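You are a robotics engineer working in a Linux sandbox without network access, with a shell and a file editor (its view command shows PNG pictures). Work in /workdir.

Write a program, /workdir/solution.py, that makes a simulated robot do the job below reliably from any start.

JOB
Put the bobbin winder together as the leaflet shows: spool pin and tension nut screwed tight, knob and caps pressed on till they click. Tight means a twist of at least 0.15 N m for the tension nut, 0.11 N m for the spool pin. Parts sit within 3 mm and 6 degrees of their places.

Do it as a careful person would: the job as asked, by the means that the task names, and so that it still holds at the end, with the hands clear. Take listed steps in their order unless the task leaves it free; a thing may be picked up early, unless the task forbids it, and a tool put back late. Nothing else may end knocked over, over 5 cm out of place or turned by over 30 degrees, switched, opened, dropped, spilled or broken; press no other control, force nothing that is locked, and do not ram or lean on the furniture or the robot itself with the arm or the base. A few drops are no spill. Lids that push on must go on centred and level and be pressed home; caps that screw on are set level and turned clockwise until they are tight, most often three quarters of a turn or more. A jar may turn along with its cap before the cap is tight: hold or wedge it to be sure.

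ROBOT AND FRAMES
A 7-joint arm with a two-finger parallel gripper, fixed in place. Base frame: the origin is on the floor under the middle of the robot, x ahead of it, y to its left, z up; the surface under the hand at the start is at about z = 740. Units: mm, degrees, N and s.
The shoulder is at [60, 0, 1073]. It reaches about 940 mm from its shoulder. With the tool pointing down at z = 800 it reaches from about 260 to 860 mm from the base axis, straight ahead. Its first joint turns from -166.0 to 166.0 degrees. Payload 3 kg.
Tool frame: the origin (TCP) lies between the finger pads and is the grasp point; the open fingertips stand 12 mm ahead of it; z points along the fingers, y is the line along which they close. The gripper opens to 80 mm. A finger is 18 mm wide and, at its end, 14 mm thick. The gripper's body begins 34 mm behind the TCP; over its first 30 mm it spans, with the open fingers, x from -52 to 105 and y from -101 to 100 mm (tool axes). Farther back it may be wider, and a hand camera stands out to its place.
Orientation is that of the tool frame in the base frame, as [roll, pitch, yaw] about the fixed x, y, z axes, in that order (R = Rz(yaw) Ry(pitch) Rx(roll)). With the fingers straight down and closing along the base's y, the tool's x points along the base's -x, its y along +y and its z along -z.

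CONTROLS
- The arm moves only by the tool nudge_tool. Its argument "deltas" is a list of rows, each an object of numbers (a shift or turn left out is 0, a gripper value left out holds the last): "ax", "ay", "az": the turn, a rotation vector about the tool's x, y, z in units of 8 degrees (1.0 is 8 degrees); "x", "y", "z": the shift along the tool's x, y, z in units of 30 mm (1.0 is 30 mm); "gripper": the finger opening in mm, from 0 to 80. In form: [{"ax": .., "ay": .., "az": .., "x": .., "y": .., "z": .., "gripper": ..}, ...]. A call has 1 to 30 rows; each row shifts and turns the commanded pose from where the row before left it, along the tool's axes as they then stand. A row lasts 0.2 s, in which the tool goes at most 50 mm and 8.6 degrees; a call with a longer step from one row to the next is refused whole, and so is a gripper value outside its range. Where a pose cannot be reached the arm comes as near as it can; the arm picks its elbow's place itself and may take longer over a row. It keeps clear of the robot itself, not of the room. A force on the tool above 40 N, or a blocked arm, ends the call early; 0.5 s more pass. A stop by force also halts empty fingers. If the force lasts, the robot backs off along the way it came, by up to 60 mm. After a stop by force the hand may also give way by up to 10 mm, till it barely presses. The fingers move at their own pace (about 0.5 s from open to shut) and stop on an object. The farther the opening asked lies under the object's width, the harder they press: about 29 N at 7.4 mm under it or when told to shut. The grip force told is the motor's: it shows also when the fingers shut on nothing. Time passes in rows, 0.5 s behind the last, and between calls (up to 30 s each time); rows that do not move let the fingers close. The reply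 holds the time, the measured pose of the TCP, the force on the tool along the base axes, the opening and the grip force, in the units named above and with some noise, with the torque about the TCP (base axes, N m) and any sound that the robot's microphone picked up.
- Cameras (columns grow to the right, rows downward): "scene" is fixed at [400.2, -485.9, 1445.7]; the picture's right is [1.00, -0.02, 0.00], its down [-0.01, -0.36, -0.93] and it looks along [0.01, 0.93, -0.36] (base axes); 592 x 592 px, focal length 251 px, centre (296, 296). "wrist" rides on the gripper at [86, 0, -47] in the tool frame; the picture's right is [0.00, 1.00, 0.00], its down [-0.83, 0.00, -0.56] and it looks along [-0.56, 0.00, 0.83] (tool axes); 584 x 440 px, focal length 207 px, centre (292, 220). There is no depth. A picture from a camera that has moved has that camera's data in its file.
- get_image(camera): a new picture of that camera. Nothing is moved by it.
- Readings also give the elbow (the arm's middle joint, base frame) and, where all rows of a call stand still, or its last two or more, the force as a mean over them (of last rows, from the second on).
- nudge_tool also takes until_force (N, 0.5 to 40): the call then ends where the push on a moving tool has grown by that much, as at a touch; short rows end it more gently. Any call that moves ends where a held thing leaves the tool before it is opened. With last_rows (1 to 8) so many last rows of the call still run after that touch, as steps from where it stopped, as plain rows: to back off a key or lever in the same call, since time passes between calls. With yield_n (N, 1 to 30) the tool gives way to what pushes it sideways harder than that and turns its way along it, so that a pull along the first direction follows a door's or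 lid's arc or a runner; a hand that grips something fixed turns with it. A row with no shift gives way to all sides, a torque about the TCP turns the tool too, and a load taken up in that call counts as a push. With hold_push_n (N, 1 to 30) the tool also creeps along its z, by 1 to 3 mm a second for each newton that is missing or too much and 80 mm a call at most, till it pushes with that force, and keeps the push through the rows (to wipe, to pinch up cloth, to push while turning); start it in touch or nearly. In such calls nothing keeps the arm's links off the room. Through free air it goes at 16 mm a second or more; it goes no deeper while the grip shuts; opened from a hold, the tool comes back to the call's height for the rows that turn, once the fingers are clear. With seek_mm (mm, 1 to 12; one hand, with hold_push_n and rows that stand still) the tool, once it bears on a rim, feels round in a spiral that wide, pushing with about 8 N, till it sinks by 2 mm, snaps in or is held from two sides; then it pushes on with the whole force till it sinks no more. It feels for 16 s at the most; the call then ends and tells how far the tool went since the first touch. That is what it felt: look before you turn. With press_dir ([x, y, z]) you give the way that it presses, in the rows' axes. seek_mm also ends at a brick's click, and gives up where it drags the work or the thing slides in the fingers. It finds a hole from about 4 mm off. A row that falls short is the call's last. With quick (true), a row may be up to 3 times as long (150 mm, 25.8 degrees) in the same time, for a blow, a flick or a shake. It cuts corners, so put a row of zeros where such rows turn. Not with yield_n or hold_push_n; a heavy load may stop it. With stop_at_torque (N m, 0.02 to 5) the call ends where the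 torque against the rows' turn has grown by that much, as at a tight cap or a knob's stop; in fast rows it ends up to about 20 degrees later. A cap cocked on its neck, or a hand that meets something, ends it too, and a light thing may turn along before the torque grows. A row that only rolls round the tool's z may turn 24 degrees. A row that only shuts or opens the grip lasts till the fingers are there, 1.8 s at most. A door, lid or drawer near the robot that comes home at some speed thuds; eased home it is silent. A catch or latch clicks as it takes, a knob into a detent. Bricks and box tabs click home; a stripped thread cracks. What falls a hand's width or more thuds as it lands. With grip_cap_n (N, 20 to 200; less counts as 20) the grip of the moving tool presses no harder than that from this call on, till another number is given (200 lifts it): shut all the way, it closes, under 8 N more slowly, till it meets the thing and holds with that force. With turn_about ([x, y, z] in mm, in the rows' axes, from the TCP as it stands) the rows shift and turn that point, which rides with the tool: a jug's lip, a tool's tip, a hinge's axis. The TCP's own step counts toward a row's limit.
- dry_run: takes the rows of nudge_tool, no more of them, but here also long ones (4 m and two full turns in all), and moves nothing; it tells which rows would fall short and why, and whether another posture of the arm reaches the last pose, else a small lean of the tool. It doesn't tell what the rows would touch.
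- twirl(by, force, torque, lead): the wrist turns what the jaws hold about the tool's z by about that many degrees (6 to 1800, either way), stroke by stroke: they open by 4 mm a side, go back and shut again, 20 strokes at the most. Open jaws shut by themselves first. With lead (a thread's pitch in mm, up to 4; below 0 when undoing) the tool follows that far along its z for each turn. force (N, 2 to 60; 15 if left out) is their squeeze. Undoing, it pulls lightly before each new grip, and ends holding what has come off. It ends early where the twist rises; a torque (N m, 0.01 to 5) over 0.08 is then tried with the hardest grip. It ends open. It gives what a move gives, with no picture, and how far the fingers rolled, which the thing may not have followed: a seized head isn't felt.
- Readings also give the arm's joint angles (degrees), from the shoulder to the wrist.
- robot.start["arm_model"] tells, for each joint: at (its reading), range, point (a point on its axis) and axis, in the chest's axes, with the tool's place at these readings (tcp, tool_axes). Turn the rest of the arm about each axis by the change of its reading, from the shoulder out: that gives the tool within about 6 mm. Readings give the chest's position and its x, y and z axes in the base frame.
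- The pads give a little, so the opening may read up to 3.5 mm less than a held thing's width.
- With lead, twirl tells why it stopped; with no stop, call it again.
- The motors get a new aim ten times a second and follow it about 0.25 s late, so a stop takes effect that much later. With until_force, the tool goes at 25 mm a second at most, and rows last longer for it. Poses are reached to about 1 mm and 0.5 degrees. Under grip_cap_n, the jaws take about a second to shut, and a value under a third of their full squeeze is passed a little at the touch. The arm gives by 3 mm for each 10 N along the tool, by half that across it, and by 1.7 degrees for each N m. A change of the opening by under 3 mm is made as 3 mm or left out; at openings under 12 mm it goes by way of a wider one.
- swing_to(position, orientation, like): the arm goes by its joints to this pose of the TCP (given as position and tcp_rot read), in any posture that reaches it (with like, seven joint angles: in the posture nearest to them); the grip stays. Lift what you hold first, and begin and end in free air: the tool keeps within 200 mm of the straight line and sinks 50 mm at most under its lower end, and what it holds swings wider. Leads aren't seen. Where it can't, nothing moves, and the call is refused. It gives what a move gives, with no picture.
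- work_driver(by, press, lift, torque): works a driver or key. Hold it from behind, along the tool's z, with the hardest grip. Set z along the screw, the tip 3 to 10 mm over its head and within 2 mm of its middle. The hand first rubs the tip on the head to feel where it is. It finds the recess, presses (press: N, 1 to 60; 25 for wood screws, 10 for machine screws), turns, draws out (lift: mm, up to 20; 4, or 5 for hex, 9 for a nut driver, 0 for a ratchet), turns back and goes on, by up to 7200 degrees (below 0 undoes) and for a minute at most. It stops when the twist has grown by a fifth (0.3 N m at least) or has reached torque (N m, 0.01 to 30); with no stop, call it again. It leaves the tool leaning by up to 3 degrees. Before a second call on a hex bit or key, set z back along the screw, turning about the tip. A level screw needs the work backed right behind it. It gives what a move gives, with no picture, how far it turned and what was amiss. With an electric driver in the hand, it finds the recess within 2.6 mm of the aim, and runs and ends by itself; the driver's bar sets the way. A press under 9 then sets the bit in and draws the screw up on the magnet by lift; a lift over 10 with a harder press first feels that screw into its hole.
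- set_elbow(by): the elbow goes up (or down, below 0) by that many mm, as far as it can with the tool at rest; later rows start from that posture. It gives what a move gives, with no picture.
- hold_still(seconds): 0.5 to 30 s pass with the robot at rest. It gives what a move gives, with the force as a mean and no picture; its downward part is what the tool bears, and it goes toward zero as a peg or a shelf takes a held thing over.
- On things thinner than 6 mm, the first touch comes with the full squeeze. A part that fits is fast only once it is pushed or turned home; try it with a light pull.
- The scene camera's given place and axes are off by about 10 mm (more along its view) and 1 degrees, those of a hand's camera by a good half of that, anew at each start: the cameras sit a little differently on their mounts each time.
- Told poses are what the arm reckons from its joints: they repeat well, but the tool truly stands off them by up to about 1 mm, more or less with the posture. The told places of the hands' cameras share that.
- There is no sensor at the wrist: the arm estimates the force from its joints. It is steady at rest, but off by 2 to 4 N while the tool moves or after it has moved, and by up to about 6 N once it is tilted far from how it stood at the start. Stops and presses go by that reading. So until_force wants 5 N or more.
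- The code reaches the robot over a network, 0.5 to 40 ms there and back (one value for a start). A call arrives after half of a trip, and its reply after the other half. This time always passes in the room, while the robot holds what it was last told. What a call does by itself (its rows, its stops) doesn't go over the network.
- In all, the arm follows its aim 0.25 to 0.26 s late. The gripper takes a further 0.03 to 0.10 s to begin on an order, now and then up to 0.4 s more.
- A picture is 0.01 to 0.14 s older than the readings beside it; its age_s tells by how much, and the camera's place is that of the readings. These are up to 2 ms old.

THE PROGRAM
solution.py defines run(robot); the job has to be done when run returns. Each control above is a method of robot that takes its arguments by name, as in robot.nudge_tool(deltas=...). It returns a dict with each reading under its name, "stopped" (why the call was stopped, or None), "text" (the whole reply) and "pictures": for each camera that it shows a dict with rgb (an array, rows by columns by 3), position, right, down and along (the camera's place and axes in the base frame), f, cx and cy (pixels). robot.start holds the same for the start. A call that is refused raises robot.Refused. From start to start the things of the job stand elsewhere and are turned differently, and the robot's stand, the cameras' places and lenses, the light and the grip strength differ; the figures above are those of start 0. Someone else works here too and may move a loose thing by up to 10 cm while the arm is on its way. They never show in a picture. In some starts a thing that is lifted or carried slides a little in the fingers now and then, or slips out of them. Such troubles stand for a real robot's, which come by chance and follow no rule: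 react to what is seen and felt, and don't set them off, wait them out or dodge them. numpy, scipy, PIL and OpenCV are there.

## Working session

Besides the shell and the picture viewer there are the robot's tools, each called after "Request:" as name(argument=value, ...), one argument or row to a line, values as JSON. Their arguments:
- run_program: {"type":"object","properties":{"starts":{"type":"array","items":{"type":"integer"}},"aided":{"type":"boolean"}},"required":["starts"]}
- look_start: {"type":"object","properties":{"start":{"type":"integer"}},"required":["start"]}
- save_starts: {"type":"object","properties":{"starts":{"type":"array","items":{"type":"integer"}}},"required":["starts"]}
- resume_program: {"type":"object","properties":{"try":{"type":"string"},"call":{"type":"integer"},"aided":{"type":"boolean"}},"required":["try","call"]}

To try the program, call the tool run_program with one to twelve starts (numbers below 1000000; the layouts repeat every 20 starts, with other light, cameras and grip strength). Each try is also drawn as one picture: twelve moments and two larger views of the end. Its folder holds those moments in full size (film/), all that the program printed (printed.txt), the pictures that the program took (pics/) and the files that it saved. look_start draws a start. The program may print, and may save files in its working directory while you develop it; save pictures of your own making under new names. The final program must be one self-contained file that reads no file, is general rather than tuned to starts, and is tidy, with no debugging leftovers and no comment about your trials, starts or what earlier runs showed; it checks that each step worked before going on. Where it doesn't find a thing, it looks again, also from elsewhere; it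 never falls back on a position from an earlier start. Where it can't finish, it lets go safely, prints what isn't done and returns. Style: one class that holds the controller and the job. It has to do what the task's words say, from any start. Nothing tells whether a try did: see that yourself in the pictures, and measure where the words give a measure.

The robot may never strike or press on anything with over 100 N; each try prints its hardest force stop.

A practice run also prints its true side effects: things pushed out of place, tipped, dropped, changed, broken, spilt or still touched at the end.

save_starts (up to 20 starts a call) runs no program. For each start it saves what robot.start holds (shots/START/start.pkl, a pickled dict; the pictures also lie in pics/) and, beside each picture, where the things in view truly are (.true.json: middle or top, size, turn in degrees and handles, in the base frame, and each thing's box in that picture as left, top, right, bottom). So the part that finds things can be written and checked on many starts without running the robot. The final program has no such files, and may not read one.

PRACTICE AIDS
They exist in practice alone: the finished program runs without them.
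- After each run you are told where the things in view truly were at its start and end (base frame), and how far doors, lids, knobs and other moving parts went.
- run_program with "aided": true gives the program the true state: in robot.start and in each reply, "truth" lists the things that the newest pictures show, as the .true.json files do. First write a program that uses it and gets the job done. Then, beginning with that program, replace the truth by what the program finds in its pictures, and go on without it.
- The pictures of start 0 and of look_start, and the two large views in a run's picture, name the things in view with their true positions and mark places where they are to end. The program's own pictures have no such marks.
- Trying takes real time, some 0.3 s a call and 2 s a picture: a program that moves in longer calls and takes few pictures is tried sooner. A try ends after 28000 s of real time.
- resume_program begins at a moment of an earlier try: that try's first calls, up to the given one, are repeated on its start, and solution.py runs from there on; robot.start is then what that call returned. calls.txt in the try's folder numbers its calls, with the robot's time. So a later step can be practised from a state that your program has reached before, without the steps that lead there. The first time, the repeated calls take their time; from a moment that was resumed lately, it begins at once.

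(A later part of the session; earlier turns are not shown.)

Request:
run_program(
  starts=[100,101,102,103,105,106,110,111,112,113,118,119],
  aided=true,
)

```text
start 100: the program ran to its end; ended at 1433 s after 754 calls; force stops 0; side effects: none; picture: runs/020_start100/film.png
truly, at the start (base frame, mm): drive wheel middle [544.0, 269.0, 761.0], turned -45.0 degrees; winder spindle middle [417.0, 184.0, 768.0], turned -45.0 degrees; steel bobbin middle [265.0, 295.0, 753.0], turned 166.0 degrees; tension disc middle [396.0, 445.0, 760.0], turned -45.0 degrees; tension disc middle [435.0, 407.0, 760.0], turned -45.0 degrees; tension spring middle [240.0, 429.0, 755.0], turned -136.0 degrees; spool felt middle [477.0, 363.0, 760.0], turned -45.0 degrees; orange spool middle [165.0, 306.0, 755.0], turned -47.0 degrees; hub cap middle [347.0, 173.0, 747.0], turned -78.0 degrees; crank knob middle [463.0, 230.0, 764.0], turned 135.0 degrees; tension nut middle [255.0, 478.0, 755.0], turned -111.0 degrees; spool pin middle [207.0, 399.0, 756.0], turned -138.0 degrees; winder base middle [350.0, 343.0, 789.0], turned -45.0 degrees; winder leaflet middle [526.0, 519.0, 881.0], turned -45.0 degrees; work board middle [438.0, 431.0, 749.0], turned -45.0 degrees
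truly, at the end (base frame, mm): drive wheel middle [390.0, 303.0, 785.0], turned -42.0 degrees; winder spindle middle [348.0, 342.0, 792.0], turned -155.0 degrees; steel bobbin middle [348.0, 342.0, 803.0], turned -65.0 degrees; tension disc middle [300.0, 353.0, 794.0], turned 50.0 degrees; tension disc middle [300.0, 353.0, 797.0], turned 4.0 degrees; spool felt middle [302.0, 412.0, 787.0], turned 31.0 degrees; orange spool middle [301.0, 414.0, 812.0], turned -5.0 degrees; hub cap middle [390.0, 302.0, 804.0], turned -22.0 degrees; crank knob middle [415.0, 280.0, 801.0], turned 172.0 degrees; tension nut middle [300.0, 353.0, 821.0], turned -119.0 degrees; spool cap middle [302.0, 413.0, 842.0], turned 28.0 degrees; winder base middle [346.0, 344.0, 789.0], turned -43.0 degrees; work board middle [436.0, 434.0, 749.0], turned -45.0 degrees; winder leaflet middle [523.0, 521.0, 881.0], turned -45.0 degrees; yellow bobbin middle [46.0, 588.0, 745.0], turned 135.0 degrees
The bobbin winder is assembled.

start 101: the program ran to its end; ended at 1435 s after 775 calls; force stops 0; side effects: none; picture: runs/020_start101/film.png
truly, at the start (base frame, mm): drive wheel middle [474.0, 339.0, 761.0], turned -45.0 degrees; winder spindle middle [346.0, 255.0, 768.0], turned -45.0 degrees; steel bobbin middle [330.0, 208.0, 752.0], turned -54.0 degrees; tension disc middle [325.0, 516.0, 760.0], turned -45.0 degrees; tension disc middle [364.0, 477.0, 760.0], turned -45.0 degrees; spool felt middle [407.0, 434.0, 760.0], turned -45.0 degrees; orange spool middle [170.0, 719.0, 755.0], turned 26.0 degrees; hub cap middle [369.0, 147.0, 747.0], turned 75.0 degrees; crank knob middle [300.0, 274.0, 757.0], turned 14.0 degrees; tension nut middle [113.0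, 470.0, 755.0], turned 180.0 degrees; spool pin middle [252.0, 589.0, 756.0], turned -102.0 degrees; spool cap middle [192.0, 329.0, 747.0], turned 164.0 degrees; folded green t-shirt middle [604.0, 138.0, 771.0], turned -44.0 degrees; folded grey t-shirt middle [609.0, 148.0, 750.0], turned -46.0 degrees
truly, at the end (base frame, mm): drive wheel middle [321.0, 372.0, 785.0], turned -42.0 degrees; winder spindle middle [281.0, 412.0, 792.0], turned 24.0 degrees; steel bobbin middle [281.0, 412.0, 803.0], turned -117.0 degrees; tension disc middle [233.0, 424.0, 794.0], turned 56.0 degrees; tension disc middle [233.0, 423.0, 797.0], turned 13.0 degrees; spool felt middle [236.0, 483.0, 787.0], turned 41.0 degrees; orange spool middle [235.0, 483.0, 812.0], turned -157.0 degrees; hub cap middle [322.0, 371.0, 804.0], turned 49.0 degrees; crank knob middle [347.0, 349.0, 801.0], turned -67.0 degrees; tension nut middle [233.0, 423.0, 821.0], turned 149.0 degrees; spool cap middle [236.0, 484.0, 842.0], turned -143.0 degrees; winder base middle [279.0, 413.0, 789.0], turned -44.0 degrees; work board middle [368.0, 502.0, 749.0], turned -45.0 degrees; winder leaflet middle [456.0, 590.0, 881.0], turned -45.0 degrees; yellow bobbin middle [-25.0, 658.0, 745.0], turned 135.0 degrees; green bobbin middle [-69.0, 614.0, 745.0], turned 135.0 degrees
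The bobbin winder is assembled.

start 102: the program ran to its end; ended at 1363 s after 734 calls; force stops 0; side effects: none; picture: runs/020_start102/film.png
truly, at the start (base frame, mm): drive wheel middle [509.0, 445.0, 761.0], turned -45.0 degrees; winder spindle middle [382.0, 361.0, 768.0], turned -45.0 degrees; steel bobbin middle [412.0, 288.0, 753.0], turned -37.0 degrees; tension disc middle [361.0, 622.0, 760.0], turned -45.0 degrees; tension disc middle [400.0, 583.0, 760.0], turned -45.0 degrees; tension spring middle [237.0, 634.0, 755.0], turned 125.0 degrees; spool felt middle [442.0, 540.0, 760.0], turned -45.0 degrees; orange spool middle [229.0, 772.0, 770.0], turned -82.0 degrees; hub cap middle [460.0, 361.0, 755.0], turned 135.0 degrees; crank knob middle [428.0, 407.0, 764.0], turned 135.0 degrees; tension nut middle [213.0, 663.0, 755.0], turned 117.0 degrees; spool pin middle [206.0, 495.0, 755.0], turned -121.0 degrees; spool cap middle [285.0, 390.0, 752.0], turned -49.0 degrees; folded green t-shirt middle [640.0, 244.0, 771.0], turned -44.0 degrees; winder base middle [315.0, 520.0, 789.0], turned -45.0 degrees; folded grey t-shirt middle [644.0, 254.0, 750.0], turned -46.0 degrees
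truly, at the end (base frame, mm): drive wheel middle [357.0, 478.0, 785.0], turned -43.0 degrees; winder spindle middle [316.0, 518.0, 792.0], turned 26.0 degrees; steel bobbin middle [316.0, 518.0, 803.0], turned 148.0 degrees; tension disc middle [268.0, 530.0, 797.0], turned 48.0 degrees; tension disc middle [268.0, 530.0, 794.0], turned 59.0 degrees; spool felt middle [271.0, 590.0, 787.0], turned 37.0 degrees; orange spool middle [270.0, 591.0, 812.0], turned 34.0 degrees; hub cap middle [357.0, 478.0, 804.0], turned 109.0 degrees; crank knob middle [382.0, 455.0, 801.0], turned 166.0 degrees; tension nut middle [268.0, 530.0, 821.0], turned 111.0 degrees; spool cap middle [271.0, 590.0, 842.0], turned -175.0 degrees; winder base middle [314.0, 520.0, 789.0], turned -44.0 degrees; work board middle [404.0, 608.0, 749.0], turned -45.0 degrees; winder leaflet middle [491.0, 696.0, 881.0], turned -45.0 degrees; yellow bobbin middle [11.0, 764.0, 745.0], turned 135.0 degrees
The bobbin winder is assembled.

start 103: the program ran to its end; ended at 1371 s after 714 calls; force stops 0; side effects: none; picture: runs/020_start103/film.png
truly, at the start (base frame, mm): drive wheel middle [509.0, 375.0, 761.0], turned -45.0 degrees; winder spindle middle [346.0, 295.0, 768.0], turned 95.0 degrees; steel bobbin middle [209.0, 385.0, 745.0], turned -31.0 degrees; tension disc middle [361.0, 552.0, 760.0], turned -45.0 degrees; tension disc middle [400.0, 513.0, 760.0], turned -45.0 degrees; tension spring middle [227.0, 558.0, 755.0], turned -167.0 degrees; spool felt middle [442.0, 469.0, 760.0], turned -45.0 degrees; orange spool middle [151.0, 584.0, 770.0], turned -34.0 degrees; hub cap middle [409.0, 193.0, 751.0], turned 75.0 degrees; crank knob middle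 [428.0, 336.0, 764.0], turned 135.0 degrees; tension nut middle [289.0, 644.0, 755.0], turned -139.0 degrees; spool pin middle [154.0, 521.0, 756.0], turned -172.0 degrees; spool cap middle [57.0, 555.0, 747.0], turned -46.0 degrees; green bobbin middle [-34.0, 649.0, 745.0], turned 135.0 degrees; yellow bobbin middle [11.0, 694.0, 745.0], turned 135.0 degrees; blue bobbin middle [-78.0, 693.0, 745.0], turned 135.0 degrees
truly, at the end (base frame, mm): drive wheel middle [357.0, 406.0, 785.0], turned -45.0 degrees; winder spindle middle [317.0, 446.0, 792.0], turned 156.0 degrees; steel bobbin middle [316.0, 446.0, 803.0], turned 71.0 degrees; tension disc middle [269.0, 458.0, 794.0], turned 56.0 degrees; tension disc middle [269.0, 459.0, 797.0], turned 15.0 degrees; tension spring middle [270.0, 458.0, 806.0], turned -134.0 degrees; spool felt middle [272.0, 518.0, 787.0], turned 39.0 degrees; orange spool middle [272.0, 519.0, 812.0], turned -64.0 degrees; hub cap middle [358.0, 406.0, 804.0], turned 121.0 degrees; crank knob middle [381.0, 382.0, 801.0], turned 168.0 degrees; tension nut middle [269.0, 459.0, 821.0], turned -87.0 degrees; spool cap middle [272.0, 519.0, 842.0], turned -81.0 degrees; winder base middle [315.0, 448.0, 789.0], turned -45.0 degrees; work board middle [404.0, 537.0, 749.0], turned -45.0 degrees; winder leaflet middle [491.0, 625.0, 881.0], turned -45.0 degrees; yellow bobbin middle [11.0, 694.0, 745.0], turned 135.0 degrees
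The bobbin winder is assembled.

start 105: the program ran to its end; ended at 1310 s after 713 calls; force stops 0; side effects: none; picture: runs/020_start105/film.png
truly, at the start (base frame, mm): drive wheel middle [615.0, 410.0, 761.0], turned -45.0 degrees; winder spindle middle [401.0, 384.0, 768.0], turned 71.0 degrees; steel bobbin middle [482.0, 289.0, 753.0], turned 30.0 degrees; tension disc middle [467.0, 587.0, 760.0], turned -45.0 degrees; tension disc middle [506.0, 548.0, 760.0], turned -45.0 degrees; tension spring middle [404.0, 654.0, 755.0], turned -51.0 degrees; spool felt middle [548.0, 504.0, 760.0], turned -45.0 degrees; orange spool middle [299.0, 629.0, 770.0], turned 39.0 degrees; hub cap middle [437.0, 322.0, 755.0], turned -41.0 degrees; crank knob middle [285.0, 575.0, 757.0], turned 16.0 degrees; tension nut middle [234.0, 545.0, 755.0], turned 168.0 degrees; spool pin middle [361.0, 658.0, 786.0], turned 135.0 degrees; spool cap middle [317.0, 713.0, 755.0], turned -45.0 degrees; green bobbin middle [72.0, 684.0, 745.0], turned 135.0 degrees; blue bobbin middle [28.0, 728.0, 745.0], turned 135.0 degrees; yellow bobbin middle [117.0, 729.0, 745.0], turned 135.0 degrees
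truly, at the end (base frame, mm): drive wheel middle [463.0, 443.0, 785.0], turned -44.0 degrees; winder spindle middle [422.0, 483.0, 792.0], turned 126.0 degrees; steel bobbin middle [423.0, 484.0, 803.0], turned 108.0 degrees; tension disc middle [375.0, 496.0, 794.0], turned 36.0 degrees; tension disc middle [375.0, 496.0, 797.0], turned 12.0 degrees; tension spring middle [375.0, 495.0, 806.0], turned -36.0 degrees; spool felt middle [379.0, 556.0, 787.0], turned 27.0 degrees; orange spool middle [379.0, 555.0, 812.0], turned 38.0 degrees; hub cap middle [463.0, 443.0, 804.0], turned -27.0 degrees; crank knob middle [487.0, 419.0, 801.0], turned -57.0 degrees; tension nut middle [375.0, 496.0, 821.0], turned -177.0 degrees; spool cap middle [378.0, 556.0, 842.0], turned -105.0 degrees; winder base middle [421.0, 485.0, 789.0], turned -45.0 degrees; work board middle [510.0, 573.0, 749.0], turned -45.0 degrees; winder leaflet middle [597.0, 661.0, 881.0], turned -45.0 degrees; yellow bobbin middle [117.0, 729.0, 745.0], turned 135.0 degrees
The bobbin winder is assembled.

start 106: the program ran to its end; ended at 1554 s after 855 calls; force stops 0; side effects: none; picture: runs/020_start106/film.png
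truly, at the start (base frame, mm): drive wheel middle [438.0, 375.0, 761.0], turned -45.0 degrees; winder spindle middle [290.0, 279.0, 768.0], turned -99.0 degrees; steel bobbin middle [207.0, 318.0, 745.0], turned 16.0 degrees; tension disc middle [290.0, 552.0, 760.0], turned -45.0 degrees; tension disc middle [329.0, 513.0, 760.0], turned -45.0 degrees; tension spring middle [216.0, 619.0, 755.0], turned -36.0 degrees; spool felt middle [371.0, 469.0, 760.0], turned -45.0 degrees; orange spool middle [180.0, 667.0, 770.0], turned 57.0 degrees; hub cap middle [389.0, 290.0, 755.0], turned 135.0 degrees; crank knob middle [188.0, 385.0, 757.0], turned -140.0 degrees; tension nut middle [118.0, 459.0, 755.0], turned 52.0 degrees; spool pin middle [70.0, 494.0, 756.0], turned -138.0 degrees; spool cap middle [127.0, 651.0, 755.0], turned 104.0 degrees; folded green t-shirt middle [569.0, 173.0, 771.0], turned -44.0 degrees; folded grey t-shirt middle [573.0, 183.0, 750.0], turned -46.0 degrees; winder base middle [244.0, 449.0, 789.0], turned -45.0 degrees
truly, at the end (base frame, mm): drive wheel middle [287.0, 408.0, 785.0], turned -43.0 degrees; winder spindle middle [246.0, 448.0, 792.0], turned -49.0 degrees; steel bobbin middle [246.0, 448.0, 803.0], turned 133.0 degrees; tension disc middle [199.0, 461.0, 794.0], turned 57.0 degrees; tension disc middle [198.0, 461.0, 797.0], turned -43.0 degrees; tension spring middle [198.0, 461.0, 806.0], turned 4.0 degrees; spool felt middle [202.0, 521.0, 787.0], turned 45.0 degrees; orange spool middle [202.0, 521.0, 812.0], turned 114.0 degrees; hub cap middle [287.0, 408.0, 806.0], turned -109.0 degrees; crank knob middle [312.0, 385.0, 801.0], turned -38.0 degrees; tension nut middle [198.0, 461.0, 821.0], turned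 127.0 degrees; spool cap middle [202.0, 521.0, 842.0], turned 56.0 degrees; winder base middle [244.0, 450.0, 789.0], turned -45.0 degrees; work board middle [333.0, 538.0, 749.0], turned -45.0 degrees; winder leaflet middle [420.0, 625.0, 881.0], turned -45.0 degrees; yellow bobbin middle [-60.0, 694.0, 745.0], turned 135.0 degrees
tension disc: the tension disc has slipped in the fingers
spool pin: the spool pin has not come tight
The bobbin winder is assembled.

start 110: the program ran to its end; ended at 1588 s after 856 calls; force stops 0; side effects: none; picture: runs/020_start110/film.png
truly, at the start (base frame, mm): drive wheel middle [544.0, 339.0, 761.0], turned -45.0 degrees; winder spindle middle [417.0, 255.0, 768.0], turned -45.0 degrees; steel bobbin middle [385.0, 202.0, 745.0], turned -17.0 degrees; tension disc middle [396.0, 516.0, 760.0], turned -45.0 degrees; tension disc middle [435.0, 477.0, 760.0], turned -45.0 degrees; spool felt middle [477.0, 434.0, 760.0], turned -45.0 degrees; orange spool middle [119.0, 499.0, 770.0], turned 98.0 degrees; hub cap middle [318.0, 277.0, 747.0], turned 108.0 degrees; crank knob middle [463.0, 301.0, 764.0], turned 135.0 degrees; tension nut middle [241.0, 402.0, 755.0], turned -63.0 degrees; spool pin middle [192.0, 504.0, 756.0], turned -140.0 degrees; spool cap middle [172.0, 579.0, 755.0], turned -94.0 degrees; folded green t-shirt middle [675.0, 138.0, 771.0], turned -44.0 degrees; folded grey t-shirt middle [679.0, 148.0, 750.0], turned -46.0 degrees; winder base middle [350.0, 414.0, 789.0], turned -45.0 degrees
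truly, at the end (base frame, mm): drive wheel middle [393.0, 372.0, 785.0], turned -44.0 degrees; winder spindle middle [352.0, 411.0, 792.0], turned 31.0 degrees; steel bobbin middle [352.0, 411.0, 803.0], turned 77.0 degrees; tension disc middle [304.0, 423.0, 794.0], turned 58.0 degrees; tension disc middle [304.0, 423.0, 797.0], turned 49.0 degrees; spool felt middle [307.0, 483.0, 787.0], turned 26.0 degrees; orange spool middle [307.0, 483.0, 812.0], turned 83.0 degrees; hub cap middle [393.0, 371.0, 804.0], turned 152.0 degrees; crank knob middle [417.0, 348.0, 801.0], turned 173.0 degrees; tension nut middle [304.0, 423.0, 821.0], turned -21.0 degrees; spool cap middle [307.0, 483.0, 842.0], turned -108.0 degrees; winder base middle [350.0, 413.0, 789.0], turned -44.0 degrees; work board middle [439.0, 502.0, 749.0], turned -45.0 degrees; winder leaflet middle [526.0, 590.0, 881.0], turned -45.0 degrees; yellow bobbin middle [46.0, 658.0, 745.0], turned 135.0 degrees
tension disc: the tension disc has slipped in the fingers
tension disc: the tension disc is not where it was
spool pin: the spool pin has slipped in the fingers
The bobbin winder is assembled.

start 111: the program ran to its end; ended at 1543 s after 862 calls; force stops 0; side effects: none; picture: runs/020_start111/film.png
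truly, at the start (base frame, mm): drive wheel middle [544.0, 410.0, 761.0], turned -45.0 degrees; winder spindle middle [417.0, 325.0, 768.0], turned -45.0 degrees; steel bobbin middle [454.0, 284.0, 753.0], turned -45.0 degrees; tension disc middle [396.0, 587.0, 760.0], turned -45.0 degrees; tension disc middle [435.0, 548.0, 760.0], turned -45.0 degrees; tension spring middle [326.0, 674.0, 755.0], turned 56.0 degrees; spool felt middle [477.0, 504.0, 760.0], turned -45.0 degrees; orange spool middle [288.0, 706.0, 770.0], turned -162.0 degrees; hub cap middle [568.0, 329.0, 747.0], turned 145.0 degrees; crank knob middle [365.0, 613.0, 757.0], turned 145.0 degrees; tension nut middle [269.0, 598.0, 755.0], turned -47.0 degrees; spool pin middle [195.0, 559.0, 756.0], turned 140.0 degrees; spool cap middle [307.0, 371.0, 753.0], turned -119.0 degrees; winder base middle [350.0, 484.0, 789.0], turned -45.0 degrees; work board middle [438.0, 573.0, 749.0], turned -45.0 degrees; green bobbin middle [1.0, 684.0, 745.0], turned 135.0 degrees
truly, at the end (base frame, mm): drive wheel middle [393.0, 443.0, 785.0], turned -43.0 degrees; winder spindle middle [353.0, 483.0, 792.0], turned -20.0 degrees; steel bobbin middle [352.0, 483.0, 803.0], turned 143.0 degrees; tension disc middle [304.0, 495.0, 794.0], turned 49.0 degrees; tension disc middle [304.0, 495.0, 797.0], turned 50.0 degrees; spool felt middle [307.0, 555.0, 787.0], turned 41.0 degrees; orange spool middle [307.0, 556.0, 812.0], turned -58.0 degrees; hub cap middle [393.0, 443.0, 804.0], turned 112.0 degrees; crank knob middle [418.0, 420.0, 801.0], turned -55.0 degrees; tension nut middle [304.0, 495.0, 821.0], turned -116.0 degrees; spool cap middle [307.0, 555.0, 842.0], turned -78.0 degrees; winder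 base middle [350.0, 485.0, 789.0], turned -44.0 degrees; work board middle [440.0, 573.0, 749.0], turned -45.0 degrees; winder leaflet middle [527.0, 661.0, 881.0], turned -45.0 degrees; yellow bobbin middle [46.0, 729.0, 745.0], turned 135.0 degrees
spool pin: the spool pin has not come tight
spool cap: the fingers have missed the spool cap
spool cap: the arm fell short of its aim (out of reach)
The bobbin winder is assembled.

start 112: the program ran to its end; ended at 1597 s after 911 calls; force stops 0; side effects: none; picture: runs/020_start112/film.png
truly, at the start (base frame, mm): drive wheel middle [509.0, 304.0, 761.0], turned -45.0 degrees; winder spindle middle [299.0, 268.0, 768.0], turned 171.0 degrees; steel bobbin middle [387.0, 161.0, 753.0], turned 78.0 degrees; tension disc middle [361.0, 481.0, 760.0], turned -45.0 degrees; tension disc middle [400.0, 442.0, 760.0], turned -45.0 degrees; spool felt middle [442.0, 398.0, 760.0], turned -45.0 degrees; orange spool middle [193.0, 323.0, 766.0], turned -52.0 degrees; hub cap middle [333.0, 187.0, 747.0], turned 96.0 degrees; crank knob middle [428.0, 265.0, 764.0], turned 135.0 degrees; tension nut middle [234.0, 513.0, 755.0], turned -98.0 degrees; spool pin middle [166.0, 435.0, 756.0], turned 3.0 degrees; spool cap middle [231.0, 593.0, 755.0], turned -25.0 degrees; folded green t-shirt middle [640.0, 103.0, 771.0], turned -44.0 degrees; folded grey t-shirt middle [644.0, 113.0, 750.0], turned -46.0 degrees; winder base middle [315.0, 378.0, 789.0], turned -45.0 degrees
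truly, at the end (base frame, mm): drive wheel middle [355.0, 336.0, 785.0], turned -39.0 degrees; winder spindle middle [315.0, 376.0, 792.0], turned -137.0 degrees; steel bobbin middle [315.0, 376.0, 803.0], turned -157.0 degrees; tension disc middle [267.0, 389.0, 797.0], turned 50.0 degrees; spool felt middle [420.0, 380.0, 750.0], turned -128.0 degrees; orange spool middle [196.0, 323.0, 762.0], turned -54.0 degrees; hub cap middle [356.0, 336.0, 804.0], turned 135.0 degrees; crank knob middle [382.0, 315.0, 801.0], turned 171.0 degrees; tension nut middle [267.0, 388.0, 821.0], turned -74.0 degrees; spool pin middle [270.0, 448.0, 806.0], turned 114.0 degrees; spool cap middle [230.0, 592.0, 755.0], turned -25.0 degrees; work board middle [402.0, 466.0, 749.0], turned -45.0 degrees; winder base middle [313.0, 378.0, 789.0], turned -44.0 degrees; winder leaflet middle [490.0, 554.0, 881.0], turned -45.0 degrees; folded green t-shirt middle [640.0, 103.0, 771.0], turned -44.0 degrees
bobbin: the bobbin has slipped in the fingers
tension disc: there is no room for the hand
spool pin: the spool pin has slipped in the fingers
spool felt: the fingers have missed the spool felt
spool felt: there is no room for the hand
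spool felt: there is no room for the hand
spool felt: there is no room for the hand
spool felt: there is no room for the hand
spool felt: there is no room for the hand
Stopped: no way was found to fit the spool felt. Not done: spool felt, spool, spool cap.

start 113: the program ran to its end; ended at 1545 s after 904 calls; force stops 0; side effects: bw pin is still touched; picture: runs/020_start113/film.png
truly, at the start (base frame, mm): drive wheel middle [509.0, 304.0, 761.0], turned -45.0 degrees; winder spindle middle [353.0, 218.0, 768.0], turned 132.0 degrees; steel bobbin middle [279.0, 238.0, 745.0], turned -142.0 degrees; tension disc middle [361.0, 481.0, 760.0], turned -45.0 degrees; tension disc middle [400.0, 442.0, 760.0], turned -45.0 degrees; tension spring middle [270.0, 584.0, 755.0], turned -166.0 degrees; spool felt middle [442.0, 398.0, 760.0], turned -45.0 degrees; orange spool middle [127.0, 452.0, 770.0], turned -1.0 degrees; hub cap middle [494.0, 185.0, 747.0], turned -52.0 degrees; crank knob middle [313.0, 266.0, 757.0], turned 6.0 degrees; tension nut middle [190.0, 480.0, 755.0], turned -1.0 degrees; spool pin middle [294.0, 526.0, 756.0], turned 53.0 degrees; spool cap middle [255.0, 281.0, 753.0], turned -9.0 degrees; folded green t-shirt middle [640.0, 103.0, 771.0], turned -44.0 degrees; folded grey t-shirt middle [644.0, 113.0, 750.0], turned -46.0 degrees
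truly, at the end (base frame, mm): drive wheel middle [354.0, 359.0, 785.0], turned -45.0 degrees; winder spindle middle [314.0, 399.0, 792.0], turned 175.0 degrees; steel bobbin middle [314.0, 400.0, 803.0], turned -48.0 degrees; tension disc middle [266.0, 412.0, 797.0], turned 37.0 degrees; tension disc middle [266.0, 412.0, 794.0], turned 24.0 degrees; tension spring middle [266.0, 412.0, 806.0], turned -108.0 degrees; spool felt middle [441.0, 421.0, 760.0], turned -46.0 degrees; orange spool middle [126.0, 478.0, 770.0], turned -1.0 degrees; hub cap middle [355.0, 359.0, 804.0], turned -86.0 degrees; crank knob middle [378.0, 335.0, 801.0], turned -5.0 degrees; tension nut middle [266.0, 412.0, 821.0], turned -67.0 degrees; spool pin middle [271.0, 449.0, 832.0], turned 87.0 degrees; spool cap middle [255.0, 285.0, 747.0], turned -2.0 degrees; winder base middle [312.0, 401.0, 789.0], turned -45.0 degrees; work board middle [402.0, 489.0, 749.0], turned -46.0 degrees; winder leaflet middle [491.0, 577.0, 881.0], turned -46.0 degrees
spool pin: the plate is not where it was
spool pin: the plate is not where it was
spool pin: something is in the way of the spool pin
spool pin: something is in the way of the spool pin
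spool pin: something is in the way of the spool pin
spool pin: the plate is not where it was
Stopped: no way was found to fit the spool pin. Not done: spool pin, spool felt, spool, spool cap.

start 118: the program ran to its end; ended at 555 s after 320 calls; force stops 0; side effects: none; picture: runs/020_start118/film.png
truly, at the start (base frame, mm): drive wheel middle [580.0, 375.0, 761.0], turned -45.0 degrees; winder spindle middle [453.0, 290.0, 768.0], turned -45.0 degrees; steel bobbin middle [324.0, 337.0, 745.0], turned 64.0 degrees; tension disc middle [431.0, 552.0, 760.0], turned -45.0 degrees; tension disc middle [470.0, 513.0, 760.0], turned -45.0 degrees; spool felt middle [513.0, 469.0, 760.0], turned -45.0 degrees; orange spool middle [156.0, 469.0, 755.0], turned 130.0 degrees; hub cap middle [395.0, 277.0, 751.0], turned -149.0 degrees; crank knob middle [318.0, 400.0, 757.0], turned -99.0 degrees; tension nut middle [276.0, 566.0, 755.0], turned 135.0 degrees; spool pin middle [325.0, 622.0, 786.0], turned 135.0 degrees; spool cap middle [252.0, 670.0, 753.0], turned -31.0 degrees; winder base middle [385.0, 449.0, 789.0], turned -45.0 degrees; work board middle [474.0, 537.0, 749.0], turned -45.0 degrees; winder leaflet middle [561.0, 625.0, 881.0], turned -45.0 degrees; folded green t-shirt middle [710.0, 173.0, 771.0], turned -44.0 degrees
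truly, at the end (base frame, mm): drive wheel middle [428.0, 407.0, 785.0], turned -45.0 degrees; winder spindle middle [460.0, 320.0, 757.0], turned 159.0 degrees; steel bobbin middle [324.0, 337.0, 745.0], turned 64.0 degrees; tension disc middle [431.0, 552.0, 760.0], turned -45.0 degrees; tension disc middle [470.0, 513.0, 760.0], turned -45.0 degrees; spool felt middle [513.0, 469.0, 760.0], turned -45.0 degrees; orange spool middle [156.0, 469.0, 755.0], turned 130.0 degrees; hub cap middle [428.0, 407.0, 804.0], turned -104.0 degrees; crank knob middle [320.0, 400.0, 757.0], turned -48.0 degrees; tension nut middle [276.0, 566.0, 755.0], turned 135.0 degrees; spool pin middle [325.0, 622.0, 786.0], turned 135.0 degrees; spool cap middle [252.0, 670.0, 753.0], turned -31.0 degrees; winder base middle [386.0, 449.0, 789.0], turned -45.0 degrees; work board middle [474.0, 538.0, 749.0], turned -45.0 degrees; folded grey t-shirt middle [715.0, 183.0, 750.0], turned -46.0 degrees; folded green t-shirt middle [710.0, 173.0, 771.0], turned -44.0 degrees
winder spindle: the winder spindle has slipped in the fingers
winder spindle: there is no room for the hand
winder spindle: there is no room for the hand
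winder spindle: there is no room for the hand
winder spindle: there is no room for the hand
winder spindle: there is no room for the hand
Stopped: no way was found to fit the winder spindle. Not done: winder spindle, bobbin, crank knob, tension disc, tension disc, tension spring, tension nut, spool pin, spool felt, spool, spool cap.

start 119: the program ran to its end; ended at 1420 s after 769 calls; force stops 0; side effects: none; picture: runs/020_start119/film.png
truly, at the start (base frame, mm): drive wheel middle [686.0, 339.0, 761.0], turned -45.0 degrees; winder spindle middle [551.0, 231.0, 768.0], turned -44.0 degrees; steel bobbin middle [599.0, 151.0, 745.0], turned 80.0 degrees; tension disc middle [537.0, 516.0, 760.0], turned -45.0 degrees; tension disc middle [576.0, 477.0, 760.0], turned -45.0 degrees; tension spring middle [490.0, 525.0, 755.0], turned -63.0 degrees; spool felt middle [619.0, 434.0, 760.0], turned -45.0 degrees; orange spool middle [436.0, 295.0, 762.0], turned 165.0 degrees; hub cap middle [636.0, 255.0, 755.0], turned 135.0 degrees; crank knob middle [605.0, 301.0, 764.0], turned 135.0 degrees; tension nut middle [455.0, 613.0, 755.0], turned 115.0 degrees; spool pin middle [340.0, 488.0, 756.0], turned 36.0 degrees; spool cap middle [393.0, 649.0, 755.0], turned 161.0 degrees
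truly, at the end (base frame, mm): drive wheel middle [535.0, 372.0, 785.0], turned -43.0 degrees; winder spindle middle [494.0, 412.0, 792.0], turned 9.0 degrees; steel bobbin middle [495.0, 412.0, 803.0], turned -101.0 degrees; tension disc middle [447.0, 424.0, 797.0], turned 28.0 degrees; spool felt middle [450.0, 485.0, 787.0], turned 16.0 degrees; orange spool middle [450.0, 485.0, 812.0], turned -172.0 degrees; hub cap middle [535.0, 372.0, 804.0], turned -104.0 degrees; crank knob middle [560.0, 349.0, 801.0], turned 168.0 degrees; tension nut middle [447.0, 424.0, 821.0], turned 142.0 degrees; spool cap middle [450.0, 484.0, 842.0], turned -96.0 degrees; winder base middle [493.0, 414.0, 789.0], turned -45.0 degrees; work board middle [581.0, 502.0, 749.0], turned -45.0 degrees; winder leaflet middle [668.0, 590.0, 881.0], turned -45.0 degrees; yellow bobbin middle [187.0, 658.0, 745.0], turned 135.0 degrees; green bobbin middle [143.0, 614.0, 745.0], turned 135.0 degrees
spool pin: the spool pin has not come tight
The bobbin winder is assembled.
```

```bash
cd /workdir && grep -H "^end\|^== put_on spool cap" runs/020*/log.txt | cut -c1-110; cat runs/020_start100/log.txt | grep -v "settled\|nudge  g" | cut -c1-200 | sed -n '1,400p' | tail -75
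```

```text
runs/020_start100/log.txt:== put_on spool cap #701 t1358 real 3076
runs/020_start100/log.txt:end #754 t1433
runs/020_start101/log.txt:== put_on spool cap #724 t1361 real 2988
runs/020_start101/log.txt:end #775 t1435
runs/020_start102/log.txt:== put_on spool cap #679 t1279 real 2976
runs/020_start102/log.txt:end #734 t1363
runs/020_start103/log.txt:== put_on spool cap #663 t1302 real 2957
runs/020_start103/log.txt:end #714 t1371
runs/020_start105/log.txt:== put_on spool cap #657 t1227 real 2704
runs/020_start105/log.txt:end #713 t1310
runs/020_start106/log.txt:== put_on spool cap #804 t1480 real 3325
runs/020_start106/log.txt:end #855 t1554
runs/020_start110/log.txt:== put_on spool cap #802 t1512 real 3280
runs/020_start110/log.txt:end #856 t1588
runs/020_start111/log.txt:== put_on spool cap #742 t1369 real 3040
runs/020_start111/log.txt:== put_on spool cap #791 t1438 real 3121
runs/020_start111/log.txt:end #862 t1543
runs/020_start112/log.txt:end #911 t1597
runs/020_start113/log.txt:end #904 t1545
runs/020_start118/log.txt:end #320 t555
runs/020_start119/log.txt:== put_on spool cap #714 t1339 real 2880
runs/020_start119/log.txt:end #769 t1420
    #532 t887 set_e {'by': 200}  [-178.38  -36.8    60.1 ] F [2.8, -2.7, 1.8] Tz 0.18 w 17.4  {'out of reach, approached as far as the arm can': 'row 1'}
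    #538 t895 nudge {'until_force': 7}  [-179.16  -37.43   20.  ] F [1.1, -4.6, -0.9] Tz 0.44 w 17.4  
    #539 t897 nudge {'until_force': 6}  [-179.16  -37.71   16.  ] F [0.4, -2.9, 0.6] Tz 0.43 w 17.4  
  plate [-0.92 -0.86 -0.17] 1.19 crank 0.4 q 0.66 (1s)
  held [-30.26   0.    17.93] fit [-30.24   0.03  18.2 ] tilt 0.7 q 0.73 
    #552 t915 nudge {'until_force': 7}  [-88.31  19.94  67.7 ] F [-1.0, -2.8, 2.0] Tz 0.17 w 5.0  
    #553 t918 nudge {'until_force': 7}  [-89.16  19.94  60.8 ] F [-1.2, -3.2, 4.5] Tz 0.1 w 5.0 stopped in row 10: F 
    #554 t919 nudge {'until_force': 7}  [-89.16  19.94  60.7 ] F [-0.5, -4.0, 9.6] Tz 0.02 w 5.0  
  bottom at 6.4
  plate [-1.37 -0.9   0.12] 1.13 crank 0.4 q 0.47 (1s)
  gap 5.63 q [0.58, 0.56]
== screw_by_shaft spool pin #563 t929 real 1965
  plate [-1.31 -0.75  0.37] 1.11 crank 0.4 q 0.46 (1s)
  gap 4.66 q [0.56, 0.53]
    #575 t946 nudge {'until_force': 7}  [-81.8   17.67  75.5 ] F [0.3, -1.4, 1.3] Tz 0.15 w 17.8  
    #580 t1019 twirl {'by': 900, 'force': 25, 'torque': 0.07, 'lead': 1.0}  [-81.38  17.39  71.9 ] F [1.7, -2.3, 0.1] Tz -0.12 w 12.8  {'fingers rolled': 799.0, 'strokes': 7}
    #581 t1083 twirl {'by': 900, 'force': 25, 'torque': 0.07, 'lead': 1.0}  [-81.45  17.04  70.9 ] F [-1.6, -1.7, -0.9] Tz -0.01 w 12.8  {'fingers rolled': 480.0, 'strokes': 8}
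    #582 t1143 twirl {'by': 900, 'force': 25, 'torque': 0.07, 'lead': 1.0}  [-81.24  17.11  69.5 ] F [1.7, -0.4, -2.8] Tz -0.04 w 12.8  {'fingers rolled': 540.0, 'strokes': 8}
    #583 t1192 twirl {'by': 900, 'force': 25, 'torque': 0.07, 'lead': 1.0}  [-81.1   16.97  69.  ] F [0.2, -0.4, 0.0] Tz 0.06 w 12.8 the twist at the wrist rose to the torque asked for {'fingers rolle
  plate [-1.21 -1.03  0.26] 1.19 crank 0.4 q 0.57 (1s)
  gap 0.14 q [0.48, 0.48]
    #598 t1210 nudge {'until_force': 7}  [-81.8   17.25  36.5 ] F [-0.9, -0.5, 0.7] Tz 0.06 w 35.7  
    #600 t1215 nudge {'stop_at_torque': 0.25}  [-81.59  17.18  36.5 ] F [-0.2, -2.2, 0.5] Tz 0.07 w 21.2 stopped in row 11: the torque grew by the amount asked 
== put_on spool felt #602 t1217 real 2803
  measured (array([ 75.1 , 105.2 ,   9.79]), 'tilt 0.0 head 125 q 0.82', 'moved', array([-1.2 ,  0.89, -0.3 ]))
  direct cost 3.06 (0s)
  grasp spool felt [ 75.1  105.2   22.29] yaw 65 lean 0 in part [-0.   0.  12.5] open 52 room [0.29 6.   4.52]
    #622 t1242 nudge {'until_force': 7}  [ 74.94 105.46  26.  ] F [1.5, -1.9, 1.3] Tz 0.17 w 52.1  
    #623 t1244 nudge {'until_force': 6}  [ 74.87 106.24  21.4 ] F [1.0, -1.8, -1.2] Tz 0.01 w 52.1  
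  plate [-3.25 -1.78  0.13] 1.63 crank 0.4 q 0.50 (1s)
  held [ 0.35 -0.   12.51] fit [ 3.76 -0.06 13.17] tilt 0.4 q 0.7 ADOPTED
    #634 t1258 nudge {'until_force': 7}  [-86.82  17.46 112.4 ] F [-0.9, -1.2, -1.3] Tz 0.11 w 36.1  
    #639 t1270 nudge {'until_force': 7}  [-87.32  18.24  82.2 ] F [-0.1, -0.3, 0.1] Tz 0.23 w 36.1  
    #640 t1273 nudge {'until_force': 7}  [-87.32  18.24  65.1 ] F [0.3, -2.3, 0.0] Tz 0.14 w 36.1  
  bottom at 31.9
  plate [-3.5  -2.07  0.32] 1.40 crank 0.4 q 0.44 (1s)
  gap -0.59 q [0.1, 0.11]
== put_on spool #650 t1283 real 2912
  measured (array([-105.73, -179.55,    7.59]), 'tilt 90.0 head 87 q 0.56', 'moved', array([ 0.64, -0.55,  0.68]))
  measured (array([-105.67, -179.5 ,    7.51]), 'tilt 90.0 head 88 q 0.58', 'moved', array([ 0.01,  0.05, -0.07]))
  direct cost 1.84 (2s)
  grasp spool [-105.4  -173.26    9.74] yaw -92 lean 42 in part [-2.23 -0.   38.76] open 44 room [ 2.8   6.07 15.65]
    #673 t1316 nudge {'until_force': 7}  [-104.88 -172.61   14.8 ] F [1.2, -1.1, 1.5] Tz 0.13 w 44.1  
    #674 t1319 nudge {'until_force': 6}  [-104.81 -173.39    9.5 ] F [2.7, -1.7, 0.8] Tz 0.3 w 44.1  
    dry would fall short: row 4, 5, 6, 7 (row 4: joint 6 at its end (1 is at the shoulder); short by 22.0 mm and 11.0 degrees; another posture of the arm reac
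  plate [-3.14 -2.3   0.08] 1.42 crank 0.4 q 0.49 (1s)
  held [27.46  0.   27.57] fit [27.69 -0.59 27.78] tilt 1.6 q 0.58 
    #687 t1333 nudge {'until_force': 7}  [-83.01  17.32 137.  ] F [-0.4, -0.9, 0.4] Tz 0.1 w 29.6  
    #690 t1342 nudge {'until_force': 7}  [-82.37  16.97 108.5 ] F [1.9, -0.6, 2.6] Tz 0.2 w 29.6  
    #691 t1347 nudge {'until_force': 7}  [-82.93  16.4   89.8 ] F [4.8, -0.8, -0.9] Tz -0.01 w 29.6 stopped in row 22: F 
    #692 t1350 nudge {'until_force': 7}  [-83.5   16.68  80.3 ] F [0.4, -0.4, 2.1] Tz -0.04 w 29.6  
  bottom at 21.4
  plate [-3.69 -2.09  0.57] 1.53 crank 0.4 q 0.58 (1s)
  gap -0.42 q [0.62, 0.62]
== put_on spool cap #701 t1358 real 3076
    #705 t1367 set_e {'by': 200}  [-263.47   55.46  135.1 ] F [2.9, -1.3, -2.8] Tz 0.03 w 79.6  {'out of reach, approached as far as the arm can': 'row 1'}
  measured (array([-263.81,  -16.25,   -7.96]), 'tilt 0.0 head -99 q 0.43', 'moved', array([-0.48, -0.67, -1.14]))
  direct cost 0.58 (0s)
  grasp spool cap [-263.81  -16.25    6.04] yaw 171 lean 0 in part [-0.  0. 14.] open 36 room [ 2.04  6.1  25.  ]
    #723 t1387 nudge {'until_force': 7}  [-263.73  -15.81    9.5 ] F [0.3, -1.1, 0.9] Tz 0.11 w 35.9  
    #724 t1389 nudge {'until_force': 6}  [-263.59  -15.95    6.4 ] F [0.9, -1.2, 1.4] Tz 0.18 w 35.9  
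  plate [-3.66 -2.37 -0.11] 1.81 crank 0.4 q 0.54 (1s)
  held [ 0.77  0.   14.36] fit [ 1.15 -0.11 14.19] tilt 0.3 q 0.68 
    #734 t1401 nudge {'until_force': 7}  [-84.77  15.41 113.7 ] F [0.3, -1.1, 1.1] Tz 0.35 w 22.7  
    #735 t1404 nudge {'until_force': 7}  [-85.06  15.69 102.7 ] F [0.2, -0.9, 1.5] Tz 0.1 w 22.7 stopped in row 13: F 
    #736 t1405 nudge {'until_force': 7}  [-84.77  15.55 102.6 ] F [1.4, 0.1, 4.7] Tz 0.05 w 22.7  
  bottom at 68.2
  plate [-3.73 -2.64  0.6 ] 1.82 crank 0.4 q 0.52 (1s)
  gap 1.53 q [0.68, 0.7]
== press spool cap #744 t1411 real 3158
    #749 t1420 nudge {'until_force': 7}  [-84.07  14.85 118.6 ] F [1.8, -1.4, 0.7] Tz 0.32 w 0.0  
    #750 t1423 nudge {'until_force': 18}  [-84.07  15.55 114.3 ] F [0.7, -2.1, 0.6] Tz 0.14 w 0.0 stopped in row 14: F 
    #751 t1426 nudge {'until_force': 25}  [-84.35  15.83 113.2 ] F [-0.2, -1.6, 0.4] Tz 0.02 w 0.0 stopped in row 12: F {'heard': 'snap'}
    #752 t1430 nudge {'until_force': 32}  [-84.28  15.06 113.  ] F [-0.9, -3.6, 8.2] Tz 0.03 w 0.0 stopped in row 14: F 
end #754 t1433
```

View /workdir/runs/020_start100/film.png

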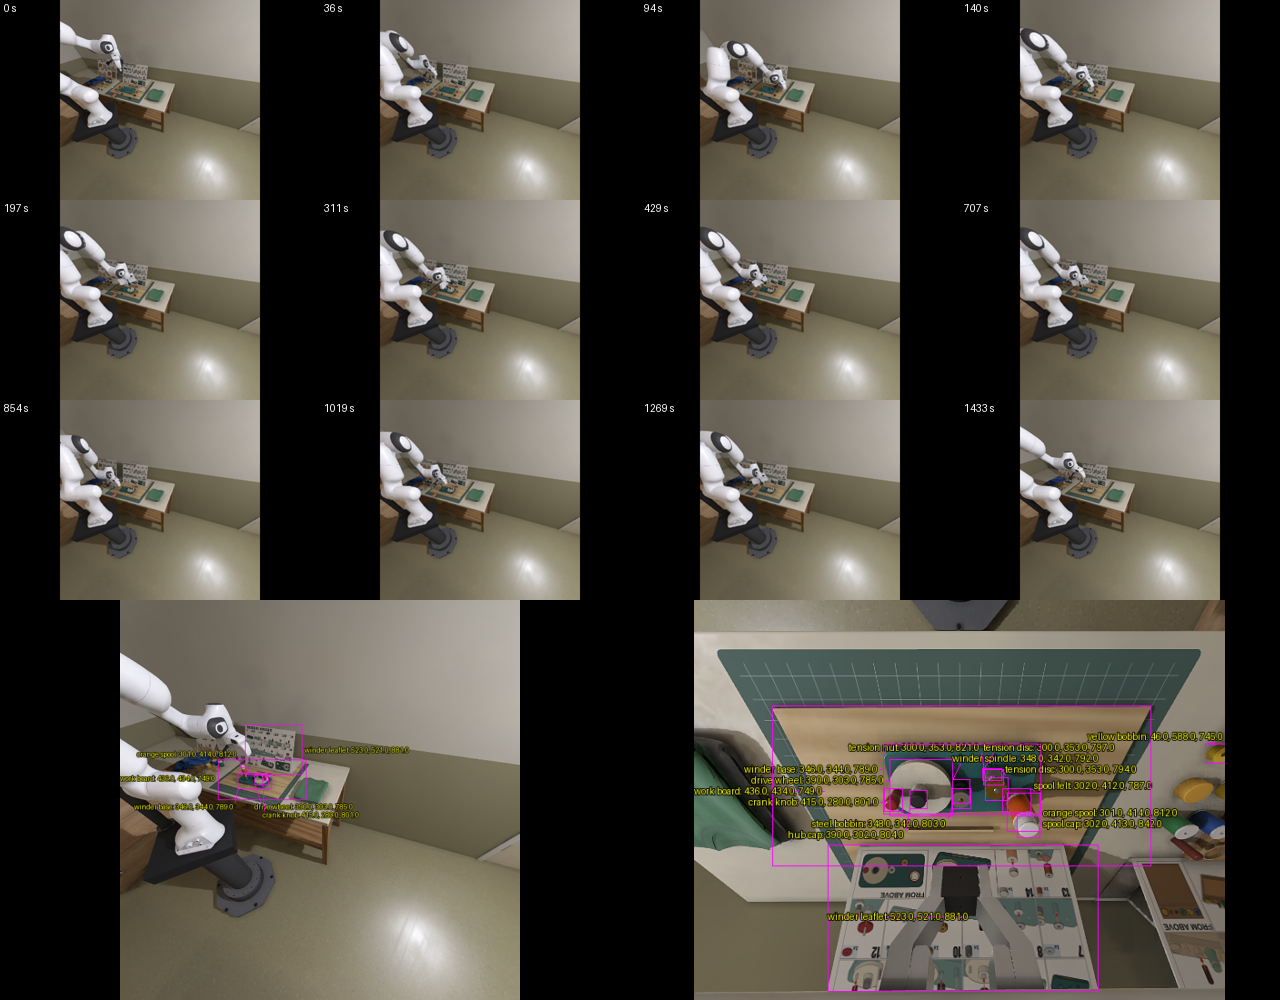

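```bash
cd /workdir && for s in 100 101 102 103 105 106 110 111 112 113 118 119; do echo "--- $s"; awk '/^== press/{p=1} /^== put_on|^== recover/{p=0} p' runs/020_start$s/log.txt | grep -v "settled\|nudge  g\|set_e\|until_force': 7" | sed -E "s/nudge \{'until_force': ([0-9]+)\}/F\1/; s/stopped in row [0-9]+: F//; s/Tz .* w 0.0//; s/== press//; s/real [0-9]+//; s/#[0-9]+ t[0-9]+//; s/\{'heard': 'snap'\}/SNAP/; s/\[ *[-0-9.]+ +[-0-9.]+ +([0-9.]+) *\] F \[[-0-9.]+, [-0-9.]+, ([-0-9.]+)\]/z\1 f\2/" | tr -s ' ' | tr '\n' ' '; echo; done
```

```text
--- 100
 hub cap   F18 z75.8 f-2.3 SNAP  F25 z75.5 f-0.4   crank knob   F18 z81.2 f2.8 SNAP  F25 z81.3 f1.4   spool cap   F18 z114.3 f0.6   F25 z113.2 f0.4 SNAP  F32 z113. f8.2  end  
--- 101
 hub cap   F18 z76.5 f1.2   F25 z75.1 f1.8 SNAP  F32 z75.1 f1.4   crank knob   F18 z80.8 f1.6 SNAP  F25 z80.9 f5.9   spool cap   F18 z113.9 f2.8   F25 z113. f3.5 SNAP  F32 z113. f4.4  end  
--- 102
 hub cap   F18 z74.77 f0.2 SNAP  F25 z74.67 f0.5   crank knob   F18 z80.27 f3.4 SNAP  F25 z80.37 f3.7   spool cap   F18 z113.27 f1.5   F25 z112.17 f0.4 SNAP  F32 z112.17 f4.6  end  
--- 103
 hub cap   F18 z75.68 f1.5 SNAP  F25 z75.68 f1.5   crank knob   F18 z82.28 f2.9   F25 z81.08 f3.7 {'heard': 'snap, pop'}  F32 z81.08 f4.0 SNAP  spool cap   F18 z113.38 f2.0 SNAP  F25 z113.18 f4.0  end  
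--- 105
 hub cap   F18 z77.21 f1.0   F25 z76.01 f1.2 SNAP  F32 z76.01 f4.4   crank knob   F18 z81.81 f2.0 SNAP  F25 z81.51 f1.7   spool cap   F18 z114.71 f1.4   F25 z113.51 f4.5 SNAP  F32 z113.41 f6.4  end  
--- 106
 hub cap   F18 z76.85 f1.1   F25 z76.75 f3.4 SNAP  F32 z76.75 f4.3   crank knob   F18 z81.35 f4.6 SNAP  F25 z81.35 f4.9   spool cap   F18 z114.35 f2.9   F25 z113.15 f2.5 SNAP  F32 z113.05 f6.8  end  
--- 110
 hub cap   F18 z76.46 f1.0   F25 z75.26 f3.4 SNAP  F32 z75.26 f6.3   crank knob   F18 z80.86 f5.2 SNAP  F25 z80.96 f6.7   spool cap   F18 z113.66 f3.7   F25 z112.86 f6.5 SNAP  F32 z112.86 f7.1  end  
--- 111
 hub cap   F18 z75.19 f0.8 SNAP  F25 z75.19 f1.9   crank knob   F18 z80.99 f2.8 SNAP  F25 z80.99 f2.1   spool cap   F18 z113.69 f1.8   F25 z113.69 f4.0   F32 z112.59 f5.3 SNAP  F39 z112.39 f37.4  !! #846 press RuntimeError('the arm fell short of its aim (out of reach)')  spool cap   F18 z112.69 f2.8  end  
--- 112
 hub cap   F18 z77.26 f1.4   F25 z76.76 f1.7 SNAP  F32 z76.06 f4.8   crank knob   F18 z82.96 f2.3   F25 z81.36 f3.4 SNAP  F32 z81.36 f7.6  
--- 113
 hub cap   F18 z76.09 f1.9 SNAP  F25 z75.99 f1.9   crank knob   F18 z81.59 f3.8 SNAP  F25 z81.69 f5.9  
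--- 118
 hub cap   F18 z77.12 f0.9   F25 z75.72 f1.6 SNAP  F32 z75.62 f5.6  
--- 119
 hub cap   F18 z76.95 f3.3   F25 z75.65 f5.5 SNAP  F32 z75.65 f5.9   crank knob   F18 z81.25 f4.6 SNAP  F25 z81.15 f5.3   spool cap   F18 z112.95 f3.8 SNAP  F25 z112.95 f6.6  end  
```

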